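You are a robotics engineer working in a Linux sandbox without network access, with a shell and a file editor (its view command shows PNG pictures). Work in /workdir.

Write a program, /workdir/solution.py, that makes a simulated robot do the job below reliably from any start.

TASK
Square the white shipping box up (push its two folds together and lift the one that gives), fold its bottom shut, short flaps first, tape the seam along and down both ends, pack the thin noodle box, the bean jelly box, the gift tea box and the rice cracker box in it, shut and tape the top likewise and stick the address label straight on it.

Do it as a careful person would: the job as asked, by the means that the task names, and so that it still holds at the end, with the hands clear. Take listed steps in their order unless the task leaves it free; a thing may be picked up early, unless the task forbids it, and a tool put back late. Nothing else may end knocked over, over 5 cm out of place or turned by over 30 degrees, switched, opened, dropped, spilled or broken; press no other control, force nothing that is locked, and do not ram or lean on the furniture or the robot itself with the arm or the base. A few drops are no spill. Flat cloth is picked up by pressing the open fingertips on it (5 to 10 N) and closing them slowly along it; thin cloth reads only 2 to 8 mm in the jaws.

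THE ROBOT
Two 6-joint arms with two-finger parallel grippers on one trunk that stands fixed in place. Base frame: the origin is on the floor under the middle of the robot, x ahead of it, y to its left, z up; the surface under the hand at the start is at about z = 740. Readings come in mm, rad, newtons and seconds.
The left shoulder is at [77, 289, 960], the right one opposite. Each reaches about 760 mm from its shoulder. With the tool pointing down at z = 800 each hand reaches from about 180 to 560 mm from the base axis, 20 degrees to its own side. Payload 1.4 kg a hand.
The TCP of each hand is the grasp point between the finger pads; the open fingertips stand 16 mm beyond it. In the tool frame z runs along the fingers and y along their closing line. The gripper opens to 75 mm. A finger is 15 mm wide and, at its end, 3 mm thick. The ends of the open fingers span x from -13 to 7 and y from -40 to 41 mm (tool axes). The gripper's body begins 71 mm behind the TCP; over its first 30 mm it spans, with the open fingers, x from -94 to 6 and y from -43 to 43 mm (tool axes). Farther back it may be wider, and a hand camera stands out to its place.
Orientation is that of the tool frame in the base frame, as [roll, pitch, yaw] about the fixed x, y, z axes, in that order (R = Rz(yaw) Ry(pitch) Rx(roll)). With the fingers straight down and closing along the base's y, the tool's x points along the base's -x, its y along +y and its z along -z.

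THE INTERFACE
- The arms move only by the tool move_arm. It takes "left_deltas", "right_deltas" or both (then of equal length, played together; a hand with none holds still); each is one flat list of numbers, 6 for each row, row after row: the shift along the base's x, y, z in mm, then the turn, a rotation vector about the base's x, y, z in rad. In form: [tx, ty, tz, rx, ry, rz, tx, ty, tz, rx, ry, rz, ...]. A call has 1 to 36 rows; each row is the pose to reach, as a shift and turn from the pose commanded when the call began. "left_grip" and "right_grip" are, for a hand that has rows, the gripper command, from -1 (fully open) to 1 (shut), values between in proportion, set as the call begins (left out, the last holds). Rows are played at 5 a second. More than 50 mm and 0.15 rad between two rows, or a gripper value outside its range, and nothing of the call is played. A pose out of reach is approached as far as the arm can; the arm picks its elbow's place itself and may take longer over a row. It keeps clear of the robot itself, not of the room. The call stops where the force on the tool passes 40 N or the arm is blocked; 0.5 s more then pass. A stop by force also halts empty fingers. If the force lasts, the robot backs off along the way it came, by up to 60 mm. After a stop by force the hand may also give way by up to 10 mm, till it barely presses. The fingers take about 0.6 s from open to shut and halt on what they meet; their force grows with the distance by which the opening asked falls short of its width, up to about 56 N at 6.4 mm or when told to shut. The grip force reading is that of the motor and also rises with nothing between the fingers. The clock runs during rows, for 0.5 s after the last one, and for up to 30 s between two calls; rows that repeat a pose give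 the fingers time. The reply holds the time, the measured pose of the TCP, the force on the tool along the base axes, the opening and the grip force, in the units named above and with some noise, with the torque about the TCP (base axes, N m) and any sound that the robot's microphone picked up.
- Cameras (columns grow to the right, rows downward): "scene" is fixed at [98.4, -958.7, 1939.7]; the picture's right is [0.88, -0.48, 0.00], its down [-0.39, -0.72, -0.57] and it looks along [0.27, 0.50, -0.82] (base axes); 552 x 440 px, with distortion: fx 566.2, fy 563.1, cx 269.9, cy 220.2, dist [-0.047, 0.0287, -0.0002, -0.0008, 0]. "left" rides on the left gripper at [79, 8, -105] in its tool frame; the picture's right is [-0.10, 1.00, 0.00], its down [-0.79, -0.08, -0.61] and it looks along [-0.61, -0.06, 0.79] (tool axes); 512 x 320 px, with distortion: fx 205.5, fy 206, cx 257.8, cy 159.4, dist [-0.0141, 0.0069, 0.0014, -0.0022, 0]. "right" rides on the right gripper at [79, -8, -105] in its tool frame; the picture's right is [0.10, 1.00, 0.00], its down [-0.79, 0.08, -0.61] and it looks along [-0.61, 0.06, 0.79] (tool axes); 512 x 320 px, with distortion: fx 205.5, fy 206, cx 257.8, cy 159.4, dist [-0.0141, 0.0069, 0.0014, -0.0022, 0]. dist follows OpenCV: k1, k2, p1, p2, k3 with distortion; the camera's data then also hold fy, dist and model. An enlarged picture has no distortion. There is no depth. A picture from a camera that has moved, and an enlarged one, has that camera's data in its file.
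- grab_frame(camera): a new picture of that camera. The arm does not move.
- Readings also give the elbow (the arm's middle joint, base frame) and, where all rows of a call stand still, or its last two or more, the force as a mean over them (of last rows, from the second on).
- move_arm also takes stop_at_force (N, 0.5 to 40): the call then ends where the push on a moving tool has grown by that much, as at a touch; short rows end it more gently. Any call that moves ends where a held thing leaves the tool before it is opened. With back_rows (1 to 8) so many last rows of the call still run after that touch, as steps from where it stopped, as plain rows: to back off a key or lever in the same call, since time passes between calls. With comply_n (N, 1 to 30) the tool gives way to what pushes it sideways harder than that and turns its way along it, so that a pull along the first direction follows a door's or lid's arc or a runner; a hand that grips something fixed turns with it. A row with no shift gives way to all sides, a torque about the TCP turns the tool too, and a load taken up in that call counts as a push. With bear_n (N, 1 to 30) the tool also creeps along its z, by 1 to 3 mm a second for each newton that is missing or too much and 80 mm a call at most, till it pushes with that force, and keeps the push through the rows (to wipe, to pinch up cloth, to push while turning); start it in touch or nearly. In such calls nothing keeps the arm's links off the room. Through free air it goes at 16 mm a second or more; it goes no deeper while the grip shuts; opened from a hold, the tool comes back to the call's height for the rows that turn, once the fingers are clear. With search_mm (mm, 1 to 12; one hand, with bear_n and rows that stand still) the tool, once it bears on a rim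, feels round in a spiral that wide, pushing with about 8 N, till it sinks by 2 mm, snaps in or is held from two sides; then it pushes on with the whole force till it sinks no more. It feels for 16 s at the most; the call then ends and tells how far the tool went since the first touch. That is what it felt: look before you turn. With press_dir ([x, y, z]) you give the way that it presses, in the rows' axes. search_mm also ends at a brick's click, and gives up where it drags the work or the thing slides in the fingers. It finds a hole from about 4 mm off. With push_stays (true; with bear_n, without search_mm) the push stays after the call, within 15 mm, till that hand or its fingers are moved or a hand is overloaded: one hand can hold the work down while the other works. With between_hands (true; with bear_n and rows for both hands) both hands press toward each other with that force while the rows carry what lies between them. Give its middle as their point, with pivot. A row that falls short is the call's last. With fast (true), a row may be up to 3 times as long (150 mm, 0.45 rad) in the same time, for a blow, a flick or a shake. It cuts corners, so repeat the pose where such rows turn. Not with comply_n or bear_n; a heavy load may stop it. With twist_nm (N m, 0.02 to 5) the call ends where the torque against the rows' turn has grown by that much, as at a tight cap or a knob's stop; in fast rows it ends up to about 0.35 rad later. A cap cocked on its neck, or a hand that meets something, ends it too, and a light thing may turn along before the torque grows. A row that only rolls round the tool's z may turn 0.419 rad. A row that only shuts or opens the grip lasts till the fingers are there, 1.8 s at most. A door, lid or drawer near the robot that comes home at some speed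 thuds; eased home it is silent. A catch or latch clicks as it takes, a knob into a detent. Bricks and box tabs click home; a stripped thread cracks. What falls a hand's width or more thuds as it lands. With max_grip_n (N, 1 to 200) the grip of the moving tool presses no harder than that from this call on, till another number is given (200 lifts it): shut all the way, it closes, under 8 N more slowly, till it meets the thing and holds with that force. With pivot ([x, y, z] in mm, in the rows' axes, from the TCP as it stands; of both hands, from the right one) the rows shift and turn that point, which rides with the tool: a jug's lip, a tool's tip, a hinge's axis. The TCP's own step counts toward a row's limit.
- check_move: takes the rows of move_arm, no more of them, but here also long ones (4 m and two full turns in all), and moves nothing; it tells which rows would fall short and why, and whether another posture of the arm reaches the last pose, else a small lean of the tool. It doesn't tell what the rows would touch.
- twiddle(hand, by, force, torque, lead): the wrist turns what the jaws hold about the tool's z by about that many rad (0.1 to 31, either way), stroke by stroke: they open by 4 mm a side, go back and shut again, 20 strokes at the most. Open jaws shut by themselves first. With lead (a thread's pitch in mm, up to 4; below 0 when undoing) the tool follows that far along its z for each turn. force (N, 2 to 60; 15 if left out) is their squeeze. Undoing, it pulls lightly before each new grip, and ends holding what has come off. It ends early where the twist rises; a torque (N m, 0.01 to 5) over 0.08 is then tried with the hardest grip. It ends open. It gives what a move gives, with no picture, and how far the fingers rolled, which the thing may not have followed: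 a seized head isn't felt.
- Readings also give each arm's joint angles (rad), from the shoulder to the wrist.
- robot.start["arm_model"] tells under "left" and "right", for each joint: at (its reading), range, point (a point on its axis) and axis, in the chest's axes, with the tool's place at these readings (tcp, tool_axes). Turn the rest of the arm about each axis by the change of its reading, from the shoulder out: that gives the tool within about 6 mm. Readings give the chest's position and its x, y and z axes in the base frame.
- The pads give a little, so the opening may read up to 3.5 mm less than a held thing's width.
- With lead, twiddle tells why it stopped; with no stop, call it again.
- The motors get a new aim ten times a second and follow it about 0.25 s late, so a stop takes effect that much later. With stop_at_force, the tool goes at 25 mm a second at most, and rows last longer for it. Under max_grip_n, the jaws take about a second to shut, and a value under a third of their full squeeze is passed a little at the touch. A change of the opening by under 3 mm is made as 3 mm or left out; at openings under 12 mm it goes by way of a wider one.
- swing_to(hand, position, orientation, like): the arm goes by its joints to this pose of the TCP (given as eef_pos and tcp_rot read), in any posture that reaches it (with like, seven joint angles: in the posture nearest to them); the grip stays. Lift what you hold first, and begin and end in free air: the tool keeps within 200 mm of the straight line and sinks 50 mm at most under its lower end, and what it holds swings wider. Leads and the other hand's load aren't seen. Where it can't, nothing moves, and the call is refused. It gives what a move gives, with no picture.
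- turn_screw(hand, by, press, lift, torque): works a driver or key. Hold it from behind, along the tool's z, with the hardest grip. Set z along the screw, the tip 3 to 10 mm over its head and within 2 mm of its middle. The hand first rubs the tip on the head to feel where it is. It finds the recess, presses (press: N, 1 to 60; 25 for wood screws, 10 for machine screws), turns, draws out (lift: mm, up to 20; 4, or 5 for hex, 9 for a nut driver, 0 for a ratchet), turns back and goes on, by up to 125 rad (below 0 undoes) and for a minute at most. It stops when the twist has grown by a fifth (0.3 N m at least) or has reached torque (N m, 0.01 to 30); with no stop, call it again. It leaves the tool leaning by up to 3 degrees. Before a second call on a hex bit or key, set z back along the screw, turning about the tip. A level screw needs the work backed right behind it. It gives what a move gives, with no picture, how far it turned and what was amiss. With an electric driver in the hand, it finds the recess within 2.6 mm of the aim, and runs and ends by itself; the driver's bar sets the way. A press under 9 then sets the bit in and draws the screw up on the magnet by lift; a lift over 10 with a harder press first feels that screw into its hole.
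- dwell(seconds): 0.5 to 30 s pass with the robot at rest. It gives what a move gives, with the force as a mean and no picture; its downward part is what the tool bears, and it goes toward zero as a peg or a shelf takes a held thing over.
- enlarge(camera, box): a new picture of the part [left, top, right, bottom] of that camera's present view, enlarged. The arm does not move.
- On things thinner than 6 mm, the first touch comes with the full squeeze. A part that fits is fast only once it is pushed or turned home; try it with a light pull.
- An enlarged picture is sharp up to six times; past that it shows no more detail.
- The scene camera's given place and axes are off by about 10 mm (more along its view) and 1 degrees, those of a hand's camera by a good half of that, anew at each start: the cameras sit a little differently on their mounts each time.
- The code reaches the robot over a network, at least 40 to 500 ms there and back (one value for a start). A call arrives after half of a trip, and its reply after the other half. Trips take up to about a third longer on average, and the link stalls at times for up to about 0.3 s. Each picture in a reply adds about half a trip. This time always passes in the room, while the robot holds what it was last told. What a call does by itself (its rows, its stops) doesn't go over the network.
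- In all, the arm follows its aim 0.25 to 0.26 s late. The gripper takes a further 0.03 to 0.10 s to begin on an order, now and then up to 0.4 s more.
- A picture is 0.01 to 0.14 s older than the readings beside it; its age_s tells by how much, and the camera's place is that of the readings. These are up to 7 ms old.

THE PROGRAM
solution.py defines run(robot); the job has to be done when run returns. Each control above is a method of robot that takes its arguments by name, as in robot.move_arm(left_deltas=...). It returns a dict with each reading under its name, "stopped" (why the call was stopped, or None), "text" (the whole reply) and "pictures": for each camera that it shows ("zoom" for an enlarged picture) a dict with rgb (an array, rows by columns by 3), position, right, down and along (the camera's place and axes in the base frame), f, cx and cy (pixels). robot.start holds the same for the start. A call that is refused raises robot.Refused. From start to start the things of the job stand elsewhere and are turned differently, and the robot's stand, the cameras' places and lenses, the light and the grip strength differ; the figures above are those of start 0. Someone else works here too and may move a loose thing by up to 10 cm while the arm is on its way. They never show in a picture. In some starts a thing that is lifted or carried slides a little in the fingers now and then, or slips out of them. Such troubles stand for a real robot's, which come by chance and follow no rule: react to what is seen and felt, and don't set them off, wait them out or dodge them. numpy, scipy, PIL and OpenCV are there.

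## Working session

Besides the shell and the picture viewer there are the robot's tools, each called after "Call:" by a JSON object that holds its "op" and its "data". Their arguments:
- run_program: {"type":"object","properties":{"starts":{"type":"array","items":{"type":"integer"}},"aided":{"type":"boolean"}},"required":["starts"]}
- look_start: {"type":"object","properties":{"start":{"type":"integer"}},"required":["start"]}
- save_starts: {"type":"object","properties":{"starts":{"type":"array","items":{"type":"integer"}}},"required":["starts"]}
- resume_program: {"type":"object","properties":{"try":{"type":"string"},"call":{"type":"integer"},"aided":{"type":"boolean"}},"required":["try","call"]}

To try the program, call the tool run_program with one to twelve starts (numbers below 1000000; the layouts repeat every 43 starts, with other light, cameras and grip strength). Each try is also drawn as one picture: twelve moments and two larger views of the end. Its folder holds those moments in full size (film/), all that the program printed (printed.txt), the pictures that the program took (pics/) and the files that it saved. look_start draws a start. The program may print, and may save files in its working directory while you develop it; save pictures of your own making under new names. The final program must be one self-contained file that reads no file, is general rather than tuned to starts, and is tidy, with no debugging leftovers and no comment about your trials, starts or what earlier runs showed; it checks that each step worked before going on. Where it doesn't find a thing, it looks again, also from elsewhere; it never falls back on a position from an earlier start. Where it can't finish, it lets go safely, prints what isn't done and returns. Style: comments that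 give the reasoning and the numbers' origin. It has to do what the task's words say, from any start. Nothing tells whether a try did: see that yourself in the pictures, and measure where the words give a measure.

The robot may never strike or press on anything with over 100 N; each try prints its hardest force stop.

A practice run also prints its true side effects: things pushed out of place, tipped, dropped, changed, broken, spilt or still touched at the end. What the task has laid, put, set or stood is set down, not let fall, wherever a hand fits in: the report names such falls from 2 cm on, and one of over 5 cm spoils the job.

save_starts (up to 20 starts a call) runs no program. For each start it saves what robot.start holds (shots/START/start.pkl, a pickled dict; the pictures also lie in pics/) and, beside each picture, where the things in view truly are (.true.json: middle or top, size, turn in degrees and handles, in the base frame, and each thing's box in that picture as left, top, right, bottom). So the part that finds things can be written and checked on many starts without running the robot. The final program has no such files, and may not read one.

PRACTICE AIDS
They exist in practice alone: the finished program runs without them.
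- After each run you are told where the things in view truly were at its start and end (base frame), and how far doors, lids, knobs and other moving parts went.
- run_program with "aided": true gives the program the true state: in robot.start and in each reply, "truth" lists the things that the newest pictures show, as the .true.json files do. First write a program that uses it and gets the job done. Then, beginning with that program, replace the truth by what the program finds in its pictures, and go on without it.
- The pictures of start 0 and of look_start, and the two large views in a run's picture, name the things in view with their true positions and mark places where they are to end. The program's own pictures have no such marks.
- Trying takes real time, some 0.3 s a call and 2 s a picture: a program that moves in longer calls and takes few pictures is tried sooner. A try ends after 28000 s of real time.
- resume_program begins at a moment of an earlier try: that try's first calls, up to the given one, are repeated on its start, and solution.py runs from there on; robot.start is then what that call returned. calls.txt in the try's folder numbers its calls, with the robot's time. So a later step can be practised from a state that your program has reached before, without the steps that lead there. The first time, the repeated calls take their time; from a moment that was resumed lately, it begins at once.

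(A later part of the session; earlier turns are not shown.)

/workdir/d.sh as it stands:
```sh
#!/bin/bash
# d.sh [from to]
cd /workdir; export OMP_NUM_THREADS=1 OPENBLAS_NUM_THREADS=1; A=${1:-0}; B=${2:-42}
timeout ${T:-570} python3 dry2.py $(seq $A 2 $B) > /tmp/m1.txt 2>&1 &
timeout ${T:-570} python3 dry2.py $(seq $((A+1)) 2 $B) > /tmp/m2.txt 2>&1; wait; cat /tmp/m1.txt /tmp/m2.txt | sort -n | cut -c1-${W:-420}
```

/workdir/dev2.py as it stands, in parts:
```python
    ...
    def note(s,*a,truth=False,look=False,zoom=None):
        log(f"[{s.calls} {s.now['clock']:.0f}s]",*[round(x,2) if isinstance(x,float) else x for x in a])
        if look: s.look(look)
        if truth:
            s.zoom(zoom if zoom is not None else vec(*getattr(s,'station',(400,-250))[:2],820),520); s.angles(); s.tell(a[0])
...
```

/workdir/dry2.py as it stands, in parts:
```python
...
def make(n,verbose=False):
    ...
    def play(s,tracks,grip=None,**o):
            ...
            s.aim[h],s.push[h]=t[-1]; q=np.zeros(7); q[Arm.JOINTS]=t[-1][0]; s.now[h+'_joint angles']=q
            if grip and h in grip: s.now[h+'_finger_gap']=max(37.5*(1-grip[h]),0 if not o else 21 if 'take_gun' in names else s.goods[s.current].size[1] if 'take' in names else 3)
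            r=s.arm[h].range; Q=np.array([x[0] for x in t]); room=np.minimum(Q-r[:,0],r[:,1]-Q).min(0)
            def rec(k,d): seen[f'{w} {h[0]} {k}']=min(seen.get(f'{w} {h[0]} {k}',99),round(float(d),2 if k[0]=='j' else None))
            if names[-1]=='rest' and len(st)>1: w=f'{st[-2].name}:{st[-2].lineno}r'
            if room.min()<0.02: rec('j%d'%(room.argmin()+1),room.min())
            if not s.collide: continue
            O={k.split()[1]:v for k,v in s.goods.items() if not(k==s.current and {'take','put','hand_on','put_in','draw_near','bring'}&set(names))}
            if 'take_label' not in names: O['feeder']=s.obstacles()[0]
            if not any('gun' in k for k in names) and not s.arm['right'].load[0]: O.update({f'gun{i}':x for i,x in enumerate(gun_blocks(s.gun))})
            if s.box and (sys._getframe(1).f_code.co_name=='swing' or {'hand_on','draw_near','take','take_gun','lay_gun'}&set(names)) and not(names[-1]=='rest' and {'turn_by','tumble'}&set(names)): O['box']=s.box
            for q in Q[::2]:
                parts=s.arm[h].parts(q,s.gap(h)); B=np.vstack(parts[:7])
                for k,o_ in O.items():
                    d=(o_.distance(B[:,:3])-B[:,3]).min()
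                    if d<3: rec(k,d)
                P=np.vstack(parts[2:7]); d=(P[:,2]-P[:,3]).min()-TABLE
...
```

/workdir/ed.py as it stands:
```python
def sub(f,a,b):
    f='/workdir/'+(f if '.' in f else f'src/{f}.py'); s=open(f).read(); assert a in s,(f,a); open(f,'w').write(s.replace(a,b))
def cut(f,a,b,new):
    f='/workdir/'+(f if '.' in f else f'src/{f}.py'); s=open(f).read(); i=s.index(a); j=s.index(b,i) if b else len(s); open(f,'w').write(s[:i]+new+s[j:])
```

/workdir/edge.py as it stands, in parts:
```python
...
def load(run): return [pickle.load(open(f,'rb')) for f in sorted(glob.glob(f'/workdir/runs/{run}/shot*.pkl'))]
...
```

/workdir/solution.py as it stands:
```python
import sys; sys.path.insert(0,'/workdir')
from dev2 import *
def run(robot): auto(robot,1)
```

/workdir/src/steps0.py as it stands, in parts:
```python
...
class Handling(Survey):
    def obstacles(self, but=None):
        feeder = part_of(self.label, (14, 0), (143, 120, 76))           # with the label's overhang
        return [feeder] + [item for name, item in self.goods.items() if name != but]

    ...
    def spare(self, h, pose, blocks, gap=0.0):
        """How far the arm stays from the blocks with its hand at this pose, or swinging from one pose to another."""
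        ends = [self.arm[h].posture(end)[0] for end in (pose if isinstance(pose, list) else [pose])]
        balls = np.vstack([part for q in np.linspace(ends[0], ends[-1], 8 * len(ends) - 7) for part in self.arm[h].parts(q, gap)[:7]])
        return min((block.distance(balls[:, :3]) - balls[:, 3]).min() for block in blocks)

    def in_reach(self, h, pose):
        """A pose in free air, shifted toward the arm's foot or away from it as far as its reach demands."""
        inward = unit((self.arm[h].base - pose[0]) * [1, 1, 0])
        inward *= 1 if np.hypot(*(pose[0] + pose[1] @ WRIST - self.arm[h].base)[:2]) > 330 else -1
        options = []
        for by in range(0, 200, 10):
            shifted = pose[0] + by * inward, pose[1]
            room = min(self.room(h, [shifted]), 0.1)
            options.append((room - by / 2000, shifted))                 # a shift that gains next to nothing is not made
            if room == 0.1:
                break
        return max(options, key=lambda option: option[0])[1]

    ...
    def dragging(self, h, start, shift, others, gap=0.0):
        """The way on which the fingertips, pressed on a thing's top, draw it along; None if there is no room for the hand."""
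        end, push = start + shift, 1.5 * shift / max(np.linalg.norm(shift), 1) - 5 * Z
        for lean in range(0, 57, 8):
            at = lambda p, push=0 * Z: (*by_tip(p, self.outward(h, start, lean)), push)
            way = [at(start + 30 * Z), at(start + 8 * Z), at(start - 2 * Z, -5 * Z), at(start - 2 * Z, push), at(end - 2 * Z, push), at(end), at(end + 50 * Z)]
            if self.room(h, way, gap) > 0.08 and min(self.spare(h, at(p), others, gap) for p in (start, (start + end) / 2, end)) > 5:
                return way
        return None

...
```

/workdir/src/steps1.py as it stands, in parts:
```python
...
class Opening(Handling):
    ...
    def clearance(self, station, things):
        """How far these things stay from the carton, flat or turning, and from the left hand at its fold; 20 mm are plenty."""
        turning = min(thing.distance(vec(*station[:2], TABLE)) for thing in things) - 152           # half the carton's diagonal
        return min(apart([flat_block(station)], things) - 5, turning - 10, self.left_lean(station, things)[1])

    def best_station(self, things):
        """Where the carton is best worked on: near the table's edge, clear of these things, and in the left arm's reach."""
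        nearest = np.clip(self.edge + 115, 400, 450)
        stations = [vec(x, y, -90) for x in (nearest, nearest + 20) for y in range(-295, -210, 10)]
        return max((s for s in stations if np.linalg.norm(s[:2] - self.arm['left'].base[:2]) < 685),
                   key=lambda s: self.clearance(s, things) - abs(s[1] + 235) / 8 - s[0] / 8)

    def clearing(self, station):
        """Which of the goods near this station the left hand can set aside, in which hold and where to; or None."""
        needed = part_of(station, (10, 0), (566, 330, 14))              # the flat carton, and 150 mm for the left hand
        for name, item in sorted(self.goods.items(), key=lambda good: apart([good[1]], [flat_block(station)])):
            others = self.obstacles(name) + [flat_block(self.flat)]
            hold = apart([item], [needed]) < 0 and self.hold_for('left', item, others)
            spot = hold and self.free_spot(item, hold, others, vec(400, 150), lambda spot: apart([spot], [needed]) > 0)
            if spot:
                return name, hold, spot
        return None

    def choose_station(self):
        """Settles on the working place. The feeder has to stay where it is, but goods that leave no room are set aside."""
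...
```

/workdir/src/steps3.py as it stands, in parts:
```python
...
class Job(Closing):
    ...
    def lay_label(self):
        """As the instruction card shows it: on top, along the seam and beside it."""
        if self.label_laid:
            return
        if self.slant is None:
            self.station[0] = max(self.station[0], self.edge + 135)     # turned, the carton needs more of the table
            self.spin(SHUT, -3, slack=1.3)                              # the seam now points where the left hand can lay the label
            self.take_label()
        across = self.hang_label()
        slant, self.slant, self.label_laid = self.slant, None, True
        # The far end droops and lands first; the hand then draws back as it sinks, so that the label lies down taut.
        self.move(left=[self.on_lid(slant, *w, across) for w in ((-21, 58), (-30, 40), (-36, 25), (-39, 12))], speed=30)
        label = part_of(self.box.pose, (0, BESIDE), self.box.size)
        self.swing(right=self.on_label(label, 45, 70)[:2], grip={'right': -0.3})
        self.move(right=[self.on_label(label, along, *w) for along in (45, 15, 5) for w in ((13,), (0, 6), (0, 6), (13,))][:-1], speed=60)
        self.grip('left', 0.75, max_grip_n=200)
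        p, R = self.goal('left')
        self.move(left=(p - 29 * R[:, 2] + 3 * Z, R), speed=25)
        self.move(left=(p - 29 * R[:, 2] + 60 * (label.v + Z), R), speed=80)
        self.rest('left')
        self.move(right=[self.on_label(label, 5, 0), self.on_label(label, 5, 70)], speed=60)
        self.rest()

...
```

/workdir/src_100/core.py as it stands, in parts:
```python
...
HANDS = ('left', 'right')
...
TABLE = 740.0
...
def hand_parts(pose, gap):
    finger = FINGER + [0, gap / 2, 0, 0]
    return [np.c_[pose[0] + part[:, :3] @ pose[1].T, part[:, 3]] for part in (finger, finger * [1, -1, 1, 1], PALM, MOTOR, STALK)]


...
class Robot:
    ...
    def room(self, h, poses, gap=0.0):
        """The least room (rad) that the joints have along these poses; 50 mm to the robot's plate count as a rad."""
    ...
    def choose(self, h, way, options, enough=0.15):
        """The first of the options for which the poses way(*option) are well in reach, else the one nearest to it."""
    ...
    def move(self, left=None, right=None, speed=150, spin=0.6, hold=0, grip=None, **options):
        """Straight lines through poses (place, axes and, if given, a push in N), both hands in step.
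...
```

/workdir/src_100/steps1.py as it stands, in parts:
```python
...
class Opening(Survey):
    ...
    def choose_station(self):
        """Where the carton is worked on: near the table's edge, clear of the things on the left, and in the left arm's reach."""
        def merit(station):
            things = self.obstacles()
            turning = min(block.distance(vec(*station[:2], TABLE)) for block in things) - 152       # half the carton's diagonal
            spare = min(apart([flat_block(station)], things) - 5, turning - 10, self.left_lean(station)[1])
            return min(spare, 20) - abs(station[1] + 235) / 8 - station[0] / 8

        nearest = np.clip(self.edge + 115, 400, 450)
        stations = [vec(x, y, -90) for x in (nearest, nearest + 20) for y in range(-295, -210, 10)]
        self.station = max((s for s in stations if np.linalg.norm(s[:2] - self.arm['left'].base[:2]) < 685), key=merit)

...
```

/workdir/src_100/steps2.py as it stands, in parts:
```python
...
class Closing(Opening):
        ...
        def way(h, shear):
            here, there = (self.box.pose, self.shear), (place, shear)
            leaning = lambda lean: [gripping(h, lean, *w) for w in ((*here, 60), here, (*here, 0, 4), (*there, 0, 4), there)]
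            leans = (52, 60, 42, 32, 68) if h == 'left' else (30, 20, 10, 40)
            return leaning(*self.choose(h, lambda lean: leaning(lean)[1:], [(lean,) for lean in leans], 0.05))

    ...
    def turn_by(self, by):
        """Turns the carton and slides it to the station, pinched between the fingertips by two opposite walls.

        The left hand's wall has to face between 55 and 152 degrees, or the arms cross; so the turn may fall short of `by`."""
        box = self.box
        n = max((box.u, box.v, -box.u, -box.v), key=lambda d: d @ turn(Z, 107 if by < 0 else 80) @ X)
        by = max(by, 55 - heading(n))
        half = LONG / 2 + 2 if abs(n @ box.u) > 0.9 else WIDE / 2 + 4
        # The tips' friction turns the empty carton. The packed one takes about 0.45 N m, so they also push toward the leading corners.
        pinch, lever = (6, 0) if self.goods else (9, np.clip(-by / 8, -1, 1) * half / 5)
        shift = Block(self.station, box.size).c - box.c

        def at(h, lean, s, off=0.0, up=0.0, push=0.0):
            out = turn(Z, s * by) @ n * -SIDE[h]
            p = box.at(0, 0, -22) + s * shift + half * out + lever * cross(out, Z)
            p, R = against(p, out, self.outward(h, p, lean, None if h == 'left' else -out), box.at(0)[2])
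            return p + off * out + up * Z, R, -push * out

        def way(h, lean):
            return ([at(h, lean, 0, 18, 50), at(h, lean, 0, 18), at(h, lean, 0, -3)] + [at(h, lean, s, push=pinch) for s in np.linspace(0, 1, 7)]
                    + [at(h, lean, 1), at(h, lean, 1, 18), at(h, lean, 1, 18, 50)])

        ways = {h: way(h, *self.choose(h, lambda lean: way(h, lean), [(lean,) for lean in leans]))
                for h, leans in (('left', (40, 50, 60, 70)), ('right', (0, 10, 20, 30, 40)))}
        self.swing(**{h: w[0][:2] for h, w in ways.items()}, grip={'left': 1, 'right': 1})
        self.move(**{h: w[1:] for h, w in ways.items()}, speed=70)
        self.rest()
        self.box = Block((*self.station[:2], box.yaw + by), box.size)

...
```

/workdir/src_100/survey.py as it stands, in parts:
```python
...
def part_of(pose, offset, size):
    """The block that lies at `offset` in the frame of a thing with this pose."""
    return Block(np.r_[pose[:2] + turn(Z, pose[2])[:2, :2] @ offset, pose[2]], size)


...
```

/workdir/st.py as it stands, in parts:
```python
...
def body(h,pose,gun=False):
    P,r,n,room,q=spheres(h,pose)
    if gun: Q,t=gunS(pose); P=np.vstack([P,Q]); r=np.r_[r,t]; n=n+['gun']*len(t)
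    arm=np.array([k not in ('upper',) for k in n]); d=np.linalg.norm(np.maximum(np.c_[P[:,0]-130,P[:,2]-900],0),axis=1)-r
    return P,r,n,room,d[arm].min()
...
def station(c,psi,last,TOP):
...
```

```bash
cd /workdir && sed -n 165,394p src/core.py; sed -n 226,256p src/steps1.py
```

```text
    def foot(self, error):
        R = expm(vec(error[6], error[7], 0))
        return self.base - R @ self.base + error[8:11], R

    def true_pose(self, q, error=None, sag=None):
        error = self.error if error is None else error
        p, R = self.chain(q + error[:6] + (self.sag(q) if sag is None else sag))[:2]
        t, F = self.foot(error)
        return F @ p + t, F @ R

    def parts(self, q, gap):
        """The hand's parts, the wrist, the forearm and the upper arm as they truly stand, each as balls."""
        p, R, points, axes = self.chain(q + self.error[:6] + self.sag(q))
        wrist = p + R @ WRIST
        out = axes[4] * np.sign(axes[4] @ (points[4] - wrist))
        links = [beads(wrist + 25 * out, wrist + 52 * out, 32) + beads(wrist + 45 * out, points[3], 35),
                 beads(points[3], points[2], 38, 25), beads(points[2], points[1], 42, 25)]
        t, F = self.foot(self.error)
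        return [np.c_[part[:, :3] @ F.T + t, part[:, 3]] for part in hand_parts((p, R), gap) + [np.array(k) for k in links]]

    def off_plate(self, q, gap):
        """How far the hand and the forearm stay from the plate that carries the arms."""
        x, y, z, radius = np.vstack(self.parts(q, gap)[:7]).T
        return (np.maximum.reduce([x - 170, np.abs(y) - 440, z - 890]) - radius).min()

    def solve(self, pose, q, steps=40):
        """Joint angles for a pose as the motors would read it, and by how much they miss it (mm)."""
        q = np.array(q, float)
        for _ in range(steps):
            p, R, points, axes = self.chain(q)
            miss = np.r_[pose[0] - p, 200 * logm(pose[1] @ R.T)]        # a rad counts as 200 mm, the hand's length
            if miss @ miss < 0.01:
                break
            J = np.vstack([np.cross(axes, p - points).T, 200 * axes.T])
            step = np.linalg.solve(J.T @ J + 30 * np.eye(6), J.T @ miss)
            if q[2] + step[2] < self.range[2, 0]:                       # stretched out: the other joints do their best
                J[:, 2] = 0
                step = np.linalg.solve(J.T @ J + 30 * np.eye(6), J.T @ miss)
                step[2] = self.range[2, 0] - q[2]
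            step *= min(1.0, 0.5 / np.abs(step).max())
            new = np.clip(q + step, self.range[:, 0] - 0.3, self.range[:, 1] + 0.3)
            if np.abs(new - q).max() < 1e-4:
                break
            q = new
        return q, float(np.linalg.norm(miss))

    def readings_for(self, pose, q):
        """Joint readings at which the tool truly has this pose, and the room left (rad; below 0: out of reach)."""
        t, F = self.foot(self.error)
        true, miss = self.solve((F.T @ (pose[0] - t), F.T @ pose[1]), q + self.error[:6])
        q = true - self.error[:6] - self.sag(true)
        room = min((q - self.range[:, 0]).min(), (self.range[:, 1] - q).min())
        return q, room if miss < 1 else min(room, -miss / 200)

    def posture(self, pose):
        """As readings_for, starting from an elbow-up posture that faces the pose."""
        wrist = pose[0] + pose[1] @ WRIST
        swing = np.radians(heading(wrist - self.base)) * self.axis[0, 2]
        return self.readings_for(pose, vec(swing, 0.5, 1.3, 0.7, 1.57, 0))


class Robot:
    """Moves the hands in true coordinates, and keeps track of what they were told."""

    def __init__(self, robot):
        self.robot = robot
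        self.now = dict(robot.start)
        self.arm = {h: Arm(robot.start['arm_model'][h], np.array(robot.start['chest position'])) for h in HANDS}
        self.aim = {h: self.joints(h) for h in HANDS}            # commanded joint angles
        self.told = {h: self.read_pose(h) for h in HANDS}        # commanded pose, in the motors' terms
        self.push = {h: np.zeros(3) for h in HANDS}              # commanded push
        self.unsure = set()                                      # the hands whose commanded pose is known only roughly

    def call(self, name, **args):
        try:
            reply = getattr(self.robot, name)(**args)
        except self.robot.Refused as refusal:
            raise Trouble(str(refusal)) from None
        self.now.update(reply)
        return reply

    def joints(self, h):
        return np.array(self.now[h + '_joint angles'])[Arm.JOINTS]

    def read_pose(self, h):
        return np.array(self.now[h + '_eef_pos']), Rotation.from_euler('xyz', self.now[h + '_tcp_rot']).as_matrix()

    def pose(self, h):
        """Where the TCP truly is."""
        return self.arm[h].true_pose(self.joints(h))

    def goal(self, h):
        """Where the TCP would truly be if it followed its command."""
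        return self.arm[h].true_pose(self.aim[h])

    def tip(self, h):
        p, R = self.pose(h)
        return p + TIP * R[:, 2]

    def gap(self, h):
        return self.now[h + '_finger_gap']

    def force(self, h):
        return np.array(self.now[h + '_ft_force'])

    def play(self, tracks, grip=None, **options):
        """Plays rows of (joint readings, push)."""
        rows = [{h: self.told[h] for h in tracks}]
        for k in range(max(len(t) for t in tracks.values())):
            step = {h: (rows[-1][h], self.arm[h].command(*t[min(k, len(t) - 1)])) for h, t in tracks.items()}
            parts = 1 + int(max(max(np.linalg.norm(a[0] - b[0]) / 48, np.linalg.norm(logm(a[1] @ b[1].T)) / 0.145)
                                for a, b in step.values()))         # a row may be 50 mm and 0.15 rad long
            rows += [{h: between(a, b, (i + 1) / parts) for h, (a, b) in step.items()} for i in range(parts)]
        options.update({h + '_grip': float(value) for h, value in (grip or {}).items()})
        rows, near_misses = rows[1:], 0
        while rows:
            deltas = {h + '_deltas': [float(x) for row in rows[:36] for x in np.r_[row[h][0] - p, logm(row[h][1] @ R.T)]]
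                      for h in tracks for p, R in [self.told[h]]}
            reply = self.call('move_arm', **deltas, **options)
            short = re.search(r'out of reach.*?row (\d+).*?short by ([\d.]+) mm and ([\d.]+) rad', reply['text'])
            played = int(short[1]) if short else len(rows[:36])
            self.told.update(rows[played - 1])
            rows = rows[played:]
            if reply['stopped']:                                    # makes the measured pose the commanded one, for both hands
                self.told = {h: self.read_pose(h) for h in HANDS}
                self.break_off(HANDS, reply['stopped'])
            if short:                                               # ends the call; a near miss does no harm
                self.unsure.update(tracks)
                near_misses += 1
                if float(short[2]) > 8 or float(short[3]) > 0.08 or near_misses > 4:
                    self.break_off(tracks, short[0])
        for h, t in tracks.items():
            self.aim[h], self.push[h] = t[-1]

    def break_off(self, hands, why):
        for h in hands:
            self.aim[h], self.push[h] = self.joints(h), np.zeros(3)
        self.unsure.update(hands)
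        raise Trouble(why)

    def make_sure(self, h):
        """In free air: rows count from the commanded pose, so after a broken-off call this sets it outright."""
        if h in self.unsure:
            p, R = self.told[h]
            self.call('swing_to', hand=h, position=p.tolist(), orientation=Rotation.from_matrix(R).as_euler('xyz').tolist(),
                      like=np.insert(self.aim[h], 2, 0).tolist())
            self.unsure.remove(h)

    def reach(self, h, pose, q=None):
        """Joint readings for a pose, near q if given. A joint may fall 0.06 rad short of what is asked."""
        q, room = self.arm[h].posture(pose) if q is None else self.arm[h].readings_for(pose, q)
        if room < -0.06:
            self.note('cannot reach', room, np.round(q, 2).tolist())  #dev
            raise Trouble(f'the {h} hand cannot reach {np.round(pose[0])}')
        return np.clip(q, self.arm[h].range[:, 0] + 0.004, self.arm[h].range[:, 1] - 0.004)

    def room(self, h, poses, gap=0.0):
        """The least room (rad) that the joints have along these poses; 50 mm to the robot's plate count as a rad."""
        arm, q, least = self.arm[h], None, 1.0
        for pose in poses:
            q, room = arm.posture(pose) if q is None else arm.readings_for(pose, q)
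            least = min(least, room, arm.off_plate(q, gap) / 50)
            if least < -0.3:
                break
        return least

    def choose(self, h, way, options, enough=0.15):
        """The first of the options for which the poses way(*option) are well in reach, else the one nearest to it."""
        best = None
        for option in options:
            room = self.room(h, way(*option))
            if room >= enough:
                return option
            if best is None or room > best[0]:
                best = room, option
        return best[1]

    def move(self, left=None, right=None, speed=150, spin=0.6, hold=0, grip=None, **options):
        """Straight lines through poses (place, axes and, if given, a push in N), both hands in step.

        speed is in mm/s and spin in rad/s; a push changes by 12 N a second at most."""
        ways = {h: w if isinstance(w, list) else [w] for h, w in zip(HANDS, (left, right)) if w is not None}
        legs = max(len(w) for w in ways.values())
        for h, w in ways.items():
            w = [(*pose, np.zeros(3))[:3] for pose in w]
            ways[h] = [(*self.goal(h), self.push[h])] + w + [w[-1]] * (legs - len(w))
        tracks = {h: [(self.aim[h], self.push[h])] for h in ways}
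        for k in range(legs):
            time = max(max(np.linalg.norm(w[k + 1][0] - w[k][0]) / speed + np.linalg.norm(w[k + 1][2] - w[k][2]) / 12,
                           np.linalg.norm(logm(w[k + 1][1] @ w[k][1].T)) / spin) for w in ways.values())
            n = max(1, int(np.ceil(time * 5 - 0.05)))               # five rows a second
            for h, w in ways.items():
                for s in np.arange(1, n + 1) / n:
                    q = self.reach(h, between(w[k], w[k + 1], s), tracks[h][-1][0])
                    tracks[h].append((q, w[k][2] + (w[k + 1][2] - w[k][2]) * s))
        self.play({h: t[1:] + t[-1:] * hold for h, t in tracks.items()}, grip, **options)

    def swing(self, left=None, right=None, speed=220, spin=0.7, hold=0, grip=None):
        """Goes to a pose, or to joint angles, by the joints, which gets round the wrist's limits."""
        tracks = {}
        for h, pose in zip(HANDS, (left, right)):
            if pose is None:
                continue
            arm, start, n = self.arm[h], self.aim[h], 4
            end = self.reach(h, pose) if isinstance(pose, tuple) else pose
            while True:
                rows = [arm.chain(start + (end - start) * i / n)[:2] for i in range(n + 1)]
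                load = 5 * max(max(np.linalg.norm(a[0] - b[0]) / speed, np.linalg.norm(logm(a[1] @ b[1].T)) / spin)
                               for a, b in zip(rows, rows[1:]))
                if load <= 1:
                    break
                n = int(n * load) + 1
            tracks[h] = [(start + (end - start) * min(1, (i + 1) / n), np.zeros(3)) for i in range(n + hold)]
        self.play(tracks, grip)

    def settle(self, left=None, right=None, within=1.2, tries=3):
        """In free air: makes up for the joints' friction, which leaves the tool some mm short of its command."""
        want = {h: self.reach(h, p, self.aim[h]) for h, p in zip(HANDS, (left, right)) if p is not None}
        for _ in range(tries):
            miss = {h: np.linalg.norm(self.arm[h].true_pose(q)[0] - self.pose(h)[0]) for h, q in want.items()}
            if max(miss.values()) > 22:                             # far more than friction and a load explain
                raise Trouble('something is in the way of a hand')
            tracks = {h: [(self.aim[h] + np.clip(q - self.joints(h), -0.03, 0.03), np.zeros(3))] for h, q in want.items() if miss[h] > within}
            if not tracks:
                break
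            self.play(tracks)

    def grip(self, h, value, rows=4, **options):
        self.play({h: [(self.aim[h], self.push[h])] * rows}, {h: value}, **options)
        def at(h, how, p, u, off=0.0, push=0.0):
            inward = -SIDE[h] * u
            return (*by_tip(p + SIDE[h] * bias / 2 * Z - (LONG / 2 + 4 + off) * inward, poking(inward, *how)), push * inward)

        start = box.c + pinch[0] * box.v + pinch[1] * Z
        top, end = station.at(0, ahead, high), station.at(0, ahead, low)
        over = lambda p: p * [1, 1, 0] + (TABLE + 200) * Z
        how = {h: self.choose(h, lambda *how: [at(h, how, over(start), box.u, 50), at(h, how, start, box.u), at(h, how, top, station.u),
                                               at(h, how, over(end), station.u, 50)],
                              [(a, s) for s in (0, 20, 35) for a in (38, 46, 54)]) for h in HANDS}
        taking = lambda *a, **k: {h: at(h, how[h], start, box.u, *a, **k) for h in HANDS}
        both = lambda p, *a, **k: {h: at(h, how[h], p, station.u, *a, **k) for h in HANDS}
        self.swing(**{h: self.in_reach(h, at(h, how[h], over(start), box.u, 50)) for h in HANDS}, grip={'left': 1, 'right': 1})
        self.move(**taking(14))
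        self.settle(**taking(14))
        self.move(**taking(-6), speed=30)
        self.move(**taking(push=9.5))
        self.note('pinch', truth=True)  #dev
        self.move(**both(top, push=9.5), speed=60, hold=6)
        self.note('top', truth=True)  #dev
        self.move(**both(end, push=9), speed=30)
        self.move(**{h: [both(end)[h], both(end, 30)[h]] for h in HANDS}, speed=60)
        self.move(**{h: self.in_reach(h, pose) for h, pose in both(over(end), 50).items()})
        self.rest()
        self.box = Block(self.station, box.size)
```

```bash
cd /workdir && python3 - <<'E'
from ed import *
sub('steps0',"""            if self.room(h, way, gap) > 0.08 and min(self.spare(h, at(p), others, gap) for p in (start, (start + end) / 2, end)) > 5:
""","""            body = np.vstack(hand_parts(at(start), gap)[2:])
            if (body[:, 2] - body[:, 3]).min() < TABLE + 6:             # the camera would come down on the table
                break
            if self.room(h, way, gap) > 0.08 and min(self.spare(h, at(p), others, gap) for p in (start, (start + end) / 2, end)) > 5:
""")
cut('steps1',"        how = {h: self.choose(h, lambda *how: [at(h, how, over(start)","        taking = lambda","""        way = lambda h, how: [at(h, how, over(start), box.u, 50), at(h, how, start, box.u), at(h, how, top, station.u), at(h, how, over(end), station.u, 50)]
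        grazes = lambda h, how: self.spare(h, at(h, how, start, box.u, 14), self.obstacles()) < 4
        options = [(lean, swing) for swing in (0, 20, 35) for lean in (38, 46, 54)]
        how = {h: self.choose(h, lambda *how: way(h, how), sorted(options, key=lambda how: grazes(h, how))) for h in HANDS}
        self.note('tumble', how)  #dev
""")
sub('steps3',"            self.station[0] = max(self.station[0], self.edge + 135)     # turned, the carton needs more of the table\n",
"            self.station[0] = max(self.station[0], self.edge + 135, 415)    # turned, it needs more table, and the hands room side by side\n")
E
grep -n "def hand_parts" -A14 src/core.py; python3 dry2.py 23 24 32 36 40 v | grep "tumble\|^[0-9]\|two\|flat"
```

```text
111:def hand_parts(pose, gap):
112-    finger = FINGER + [0, gap / 2, 0, 0]
113-    return [np.c_[pose[0] + part[:, :3] @ pose[1].T, part[:, 3]] for part in (finger, finger * [1, -1, 1, 1], PALM, MOTOR, STALK)]
114-
115-
116-class Arm:
117-    """Kinematics of one arm: as the motors read it, and as it truly stands."""
118-    JOINTS = [0, 1, 3, 4, 5, 6]                         # the third reading is a fixed dummy
119-    MASS = (1.24, 0.85, 0.46, 0.35, 0.7)                # kg, upper arm to gripper: rough, they only scale the sag
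120-    SAG = np.radians([0, 0.045, 0.03, 0.42, 0.7, 0])    # rad per N m of gravity, measured with the hand cameras
121-
122-    STIFF = vec(80, 80, 80, 12, 12, 12)                 # N m per rad by which a joint lags its command
123-
124-    def __init__(self, model, chest):
125-        self.at = np.array(model['at'])[self.JOINTS]
   flat [ 403.2 -202.8  -88.3] [ 400. -235.  -90.]
   two 1 175 [ 400. -320.  -90.]
   flat [ 400. -235.  -90.] [ 400. -235.  -90.]
   tumble {'left': (38, 0), 'right': (38, 35)}
   tumble {'left': (38, 0), 'right': (38, 35)}
   tumble {'left': (46, 20), 'right': (38, 35)}
23 ok 1249 [ 415. -235.  -90.] [ 312.7 -690.1    6. ] 2hn pn hj pj pt hc pc   (9s)
   flat [ 410.3 -220.9  -82.5] [ 420. -275.  -90.]
   two 1 175 [ 420. -360.  -90.]
   flat [ 420. -275.  -90.] [ 420. -275.  -90.]
   tumble {'left': (38, 0), 'right': (38, 35)}
   tumble {'left': (46, 0), 'right': (38, 35)}
   tumble {'left': (38, 20), 'right': (38, 35)}
24 ok 1232 [ 420. -275.  -90.] [ 248.4 -724.7   -3. ] 2hn pn pj pt hc pc   (11s)
   flat [ 363.2 -294.3  -78.1] [ 400. -285.  -90.]
   two 1 175 [ 400. -370.  -90.]
   flat [ 400. -285.  -90.] [ 400. -285.  -90.]
   tumble {'left': (38, 20), 'right': (38, 35)}
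   tumble {'left': (46, 0), 'right': (38, 35)}
   tumble {'left': (38, 35), 'right': (38, 35)}
32 ok 1257 [ 415. -285.  -90.] [ 225.9 -733.9   -6. ] Cj 2hn pn pj pt hc pc  turn_by:276 l feeder -8; lay_label:259 r ARM 58; lay_label:262 l ARM 53; lay_label:263 l ARM 58 (10s)
   flat [ 373.9 -228.8  -92.2] [ 400. -235.  -90.]
   two 1 175 [ 400. -320.  -90.]
   flat [ 400. -235.  -90.] [ 400. -235.  -90.]
   tumble {'left': (38, 20), 'right': (38, 35)}
   tumble {'left': (38, 0), 'right': (38, 35)}
   tumble {'left': (38, 35), 'right': (38, 35)}
36 ok 1245 [ 415. -235.  -90.] [ 312.4 -690.1    6. ] Cj 2pt hn pn hj pj pc  crack_open:171 l feeder 2; crack_open:173 l feeder 2; crack_open:174 l feeder 3; crack_open:178 l feeder 3; bend_over:190 l feeder 3; bend_over:191 l feeder 3; square_again:216 l feeder 3 (15s)
   flat [ 549.  -303.3  -83.8] [ 433. -235.  -90.]
   flat [ 499.  -285.5  -83.8] [ 433. -235.  -90.]
   two 1 175 [ 433. -320.  -90.]
   flat [ 433. -235.  -90.] [ 433. -235.  -90.]
   tumble {'left': (38, 0), 'right': (38, 35)}
   tumble {'left': (46, 0), 'right': (38, 35)}
   tumble {'left': (38, 0), 'right': (38, 35)}
40 ok 1289 [ 453. -235.  -90.] [ 354.4 -715.4    9. ] Ct 12hn pn hj pj pc ht pt   (27s)
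```

```bash
cd /workdir && python3 - <<'E'
from ed import *
cut('steps1',"        way = lambda h, how: [at(h, how, over(start)","        taking = lambda","""        how = {h: self.choose(h, lambda *how: [at(h, how, over(start), box.u, 50), at(h, how, start, box.u, 14), at(h, how, start, box.u),
                                               at(h, how, top, station.u), at(h, how, over(end), station.u, 50)],
                              [(lean, swing) for swing in (0, 20, 35) for lean in (38, 46, 54)]) for h in HANDS}
        self.note('tumble', how)  #dev
""")
sub('steps0',"    def in_reach(self","""    def choose(self, h, way, options, enough=0.15):
        \"\"\"Those options come first in which the hand does not graze the things on the table.\"\"\"
        grazes = lambda option: min(self.spare(h, pose, self.obstacles()) for pose in way(*option)) < 4
        return super().choose(h, way, sorted(options, key=grazes), enough)

    def in_reach(self""")
sub('steps2',"        ways = {h: way(h, *self.choose(h, lambda lean: way(h, lean), [(lean,) for lean in leans]))\n                for h, leans in (('left', (40, 50, 60, 70)), ('right', (0, 10, 20, 30, 40)))}\n",
"        ways = {h: way(h, *self.choose(h, lambda lean: way(h, lean), [(lean,) for lean in leans]))\n                for h, leans in (('left', (40, 50, 60, 70)), ('right', (0, 10, 20, 30, 40)))}\n        self.note('turn_by', by, [round(np.degrees(np.arccos(-w[0][1][2, 2]))) for w in ways.values()])  #dev\n")
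E
python3 dry2.py 32 36 40 v | grep "tumble\|^[0-9]\|turn_by"; sed -n 270,279p src/steps2.py
```

```text
   tumble {'left': (38, 20), 'right': (38, 35)}
   turn_by -35.0 [50, 0]
   turn_by -90.0 [50, 10]
   turn_by -55.0 [40, 20]
   tumble {'left': (46, 0), 'right': (38, 35)}
   tumble {'left': (38, 35), 'right': (38, 35)}
   turn_by -35.0 [50, 0]
   turn_by -90.0 [50, 0]
   turn_by -55.0 [40, 10]
   turn_by -35.0 [60, 0]
   turn_by -58.0 [40, 0]
32 ok 1257 [ 415. -285.  -90.] [ 225.9 -733.9   -6. ] Cj 2hn pn pj pt hc pc  turn_by:277 l feeder -8; lay_label:259 r ARM 58; lay_label:262 l ARM 53; lay_label:263 l ARM 58 (12s)
   tumble {'left': (38, 20), 'right': (38, 35)}
   turn_by -35.0 [40, 0]
   turn_by -90.0 [40, 30]
   turn_by -55.0 [40, 20]
   tumble {'left': (38, 0), 'right': (38, 35)}
   tumble {'left': (38, 35), 'right': (38, 35)}
   turn_by -35.0 [40, 10]
   turn_by -90.0 [40, 30]
   turn_by -55.0 [40, 10]
   turn_by -35.0 [50, 10]
   turn_by -58.0 [40, 0]
36 ok 1245 [ 415. -235.  -90.] [ 312.4 -690.1    6. ] Cj 2pt hn pn hj pj pc  crack_open:171 l feeder 2; crack_open:173 l feeder 2; crack_open:174 l feeder 3; crack_open:178 l feeder 3; bend_over:190 l feeder 3; bend_over:191 l feeder 3; square_again:216 l feeder 3 (17s)
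   tumble {'left': (38, 0), 'right': (38, 35)}
   turn_by -35.0 [50, 10]
   turn_by -90.0 [50, 40]
   turn_by -55.0 [40, 20]
   tumble {'left': (46, 0), 'right': (38, 35)}
   tumble {'left': (38, 0), 'right': (38, 35)}
   turn_by -35.0 [50, 20]
   turn_by -90.0 [50, 40]
   turn_by -55.0 [40, 10]
   turn_by -35.0 [60, 20]
   turn_by -58.0 [40, 10]
40 ok 1289 [ 453. -235.  -90.] [ 354.4 -715.4    9. ] Ct 12hn pn hj pj pc ht pt   (30s)
            return ([at(h, lean, 0, 18, 50), at(h, lean, 0, 18), at(h, lean, 0, -3)] + [at(h, lean, s, push=pinch) for s in np.linspace(0, 1, 7)]
                    + [at(h, lean, 1), at(h, lean, 1, 18), at(h, lean, 1, 18, 50)])

        ways = {h: way(h, *self.choose(h, lambda lean: way(h, lean), [(lean,) for lean in leans]))
                for h, leans in (('left', (40, 50, 60, 70)), ('right', (0, 10, 20, 30, 40)))}
        self.note('turn_by', by, [round(np.degrees(np.arccos(-w[0][1][2, 2]))) for w in ways.values()])  #dev
        self.swing(**{h: w[0][:2] for h, w in ways.items()}, grip={'left': 1, 'right': 1})
        self.move(**{h: w[1:] for h, w in ways.items()}, speed=70)
        self.rest()
        self.box = Block((*self.station[:2], box.yaw + by), box.size)
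```

```bash
cd /workdir && python3 - <<'E'
from ed import *
cut('core',"    def choose(self, h, way, options","    def move(self","")
cut('steps0',"    def choose(self, h, way, options","    def in_reach(self",'''    def choose(self, h, way, options, enough=0.15):
        """The first of the options for which the poses way(*option) are well in reach and 4 mm clear of the things, else the best."""
        best = None
        for option in options:
            poses = way(*option)
            spare = min(self.spare(h, pose, self.obstacles()) for pose in poses)
            room = min(self.room(h, poses), enough + (spare - 4) / 100)
            if room >= enough:
                return option
            if best is None or room > best[0]:
                best = room, option
        return best[1]

''')
E
grep -n "choose(" src/*.py | cut -c1-110; python3 dry2.py 32 36 v | grep "tumble\|^[0-9]\|turn_by"
```

```text
src/steps0.py:112:    def choose(self, h, way, options, enough=0.15):
src/steps1.py:145:        how = self.choose('right', lambda *how: [self.right_fold(flat, how, a, 12) for a in 
src/steps1.py:233:        how = {h: self.choose(h, lambda *how: [at(h, how, over(start), box.u, 50), at(h, how
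src/steps2.py:67:            return leaning(*self.choose(h, lambda lean: leaning(lean)[1:], [(lean,) for lean 
src/steps2.py:273:        ways = {h: way(h, *self.choose(h, lambda lean: way(h, lean), [(lean,) for lean in le
src/steps3.py:224:        self.swing(right=looking(*self.choose('right', looking, product((0, 0.2, 0.4), (100,
   tumble {'left': (38, 20), 'right': (38, 35)}
   turn_by -35.0 [50, 0]
   turn_by -90.0 [50, 10]
   turn_by -55.0 [40, 20]
   tumble {'left': (46, 0), 'right': (38, 35)}
   tumble {'left': (38, 35), 'right': (38, 35)}
   turn_by -35.0 [50, 0]
   turn_by -90.0 [50, 0]
   turn_by -55.0 [40, 10]
   turn_by -35.0 [70, 0]
   turn_by -58.0 [40, 0]
32 ok 1257 [ 415. -285.  -90.] [ 225.9 -733.9   -6. ] Cj 2hn pn pj pt hc pc  turn_by:277 l feeder -8; lay_label:259 r ARM 58; lay_label:262 l ARM 53; lay_label:263 l ARM 58 (12s)
   tumble {'left': (38, 20), 'right': (38, 35)}
   turn_by -35.0 [40, 0]
   turn_by -90.0 [40, 30]
   turn_by -55.0 [40, 20]
   tumble {'left': (38, 0), 'right': (38, 35)}
   tumble {'left': (38, 35), 'right': (38, 35)}
   turn_by -35.0 [40, 10]
   turn_by -90.0 [40, 30]
   turn_by -55.0 [40, 10]
   turn_by -35.0 [50, 10]
   turn_by -58.0 [40, 0]
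36 ok 1245 [ 415. -235.  -90.] [ 312.4 -690.1    6. ] Cj 2pt hn pn hj pj pc  crack_open:171 l feeder 2; crack_open:173 l feeder 2; crack_open:174 l feeder 3; crack_open:178 l feeder 3; bend_over:190 l feeder 3; bend_over:191 l feeder 3; square_again:216 l feeder 3 (17s)
```

```bash
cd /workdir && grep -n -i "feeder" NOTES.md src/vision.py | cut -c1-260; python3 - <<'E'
import json,glob
for n in (32,36,0):
    T={}
    for f in glob.glob(f'/workdir/shots/{n}/pics/*.true.json'):
        for t in json.load(open(f))['things']: T[t['name']]=t
    for k in T:
        if 'label' in k or 'feed' in k: print(n,k,{a:b for a,b in T[k].items() if a not in('box','name')})
E
```

```text
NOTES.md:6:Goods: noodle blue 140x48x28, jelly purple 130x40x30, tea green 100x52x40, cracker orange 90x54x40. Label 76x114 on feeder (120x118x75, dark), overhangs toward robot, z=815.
src/vision.py:320:# The white of the label on its feeder; its x points to the red band, which takes the last 14 of its 114 mm.
32 address label {'centre': [552.0, -61.0, 815.0], 'size': [76.0, 114.0, 0.0], 'yaw': -128.0, 'tilt': 0, 'foot_top_z': [814.0, 816.0]}
36 address label {'centre': [525.0, 0.0, 815.0], 'size': [76.0, 114.0, 0.0], 'yaw': -90.0, 'tilt': 0, 'foot_top_z': [814.0, 816.0]}
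0 address label {'centre': [597.0, -10.0, 815.0], 'size': [76.0, 114.0, 0.0], 'yaw': -67.0, 'tilt': 0, 'foot_top_z': [814.0, 816.0]}
```

```bash
cd /workdir && python3 - <<'E'
from ed import *
sub('dry2.py',"O['feeder']=s.obstacles()[0]","O['feeder']=part_of(s.label,(27,0),(118,120,76)); O['overhang']=part_of(s.label,(-45,0),(26,76,76))")
E
./d.sh | awk '{l=$0; sub(/\([0-9]+s\)/,"",l); print l}' | grep ":" 
```

```text
4 ok 1219 [ 426. -285.  -90.] [ 309.2 -744.2    3. ] 2hn pn hj pj pt pc  lay_label:262 l ARM 59 
5 ok 1301 [ 415. -255.  -90.] [ 297.8 -716.5    3. ] 2pj ht pt hc pc tn hn pn  let_go:364 l noodle -8; let_go:368 l noodle 1 
7 ok 1219 [ 415. -275.  -90.] [ 303.5 -730.2    3. ] 2pj hn pn ht pt pc  shift_gun:257 r j3 0.0; lay_label:262 l ARM 59 
11 ok 1227 [ 415. -275.  -90.] [ 248.5 -724.6   -3. ] 2hn pn pj pt hc pc  lay_label:262 l ARM 59 
19 ok 1320 [ 415. -235.  -90.] [ 312.6 -690.1    6. ] 2hn pn ht pt hc pc tj hj pj  let_go:364 l jelly -7.31; let_go:368 l jelly 2.77; let_go:369 l jelly 2.68 
30 ok 1331 [ 453. -265.  -90.] [ 332.  -730.7    6. ] 2hj pj ht pt hc pc tn hn pn  let_go:364 l noodle -8; let_go:368 l noodle 2 
32 ok 1257 [ 415. -285.  -90.] [ 225.9 -733.9   -6. ] Cj 2hn pn pj pt hc pc  lay_label:259 r ARM 58; lay_label:262 l ARM 53; lay_label:263 l ARM 58 
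33 ok 1228 [ 415. -275.  -90.] [ 275.4 -728.4    0. ] 2hn pn pj ht pt pc  lay_label:262 l ARM 59 
34 ok 1319 [ 435. -235.  -90.] [ 319.  -703.6    6. ] 2hj pj ht pt hc pc tn hn pn  let_go:364 l noodle -17 
36 ok 1245 [ 415. -235.  -90.] [ 312.4 -690.1    6. ] Cj 2pt hn pn hj pj pc  crack_open:171 l overhang 1; crack_open:173 l overhang 2; crack_open:174 l overhang 2; crack_open:178 l overhang 2; bend_over:190 l overhang 2; bend_over:191 l overhang 2; bend_over:192 l overhang 3; square_again:216 l overhang 2 
38 ok 1288 [ 415. -235.  -90.] [ 312.3 -689.9    6. ] 2hn pn pj ht pt tc hc pc  let_go:364 l cracker -14; let_go:368 l cracker -1; let_go:369 l cracker 2 
39 ok 1292 [ 415. -235.  -90.] [ 312.6 -690.     6. ] 2pj ht pt hc pc tn hn pn  let_go:364 l noodle -21; let_go:368 l noodle 0; let_go:369 l noodle 3 
42 ok 1255 [ 415. -275.  -90.] [ 248.6 -724.6   -3. ] 2hj hn pn pj pt hc pc  lay_label:262 l ARM 59 
```

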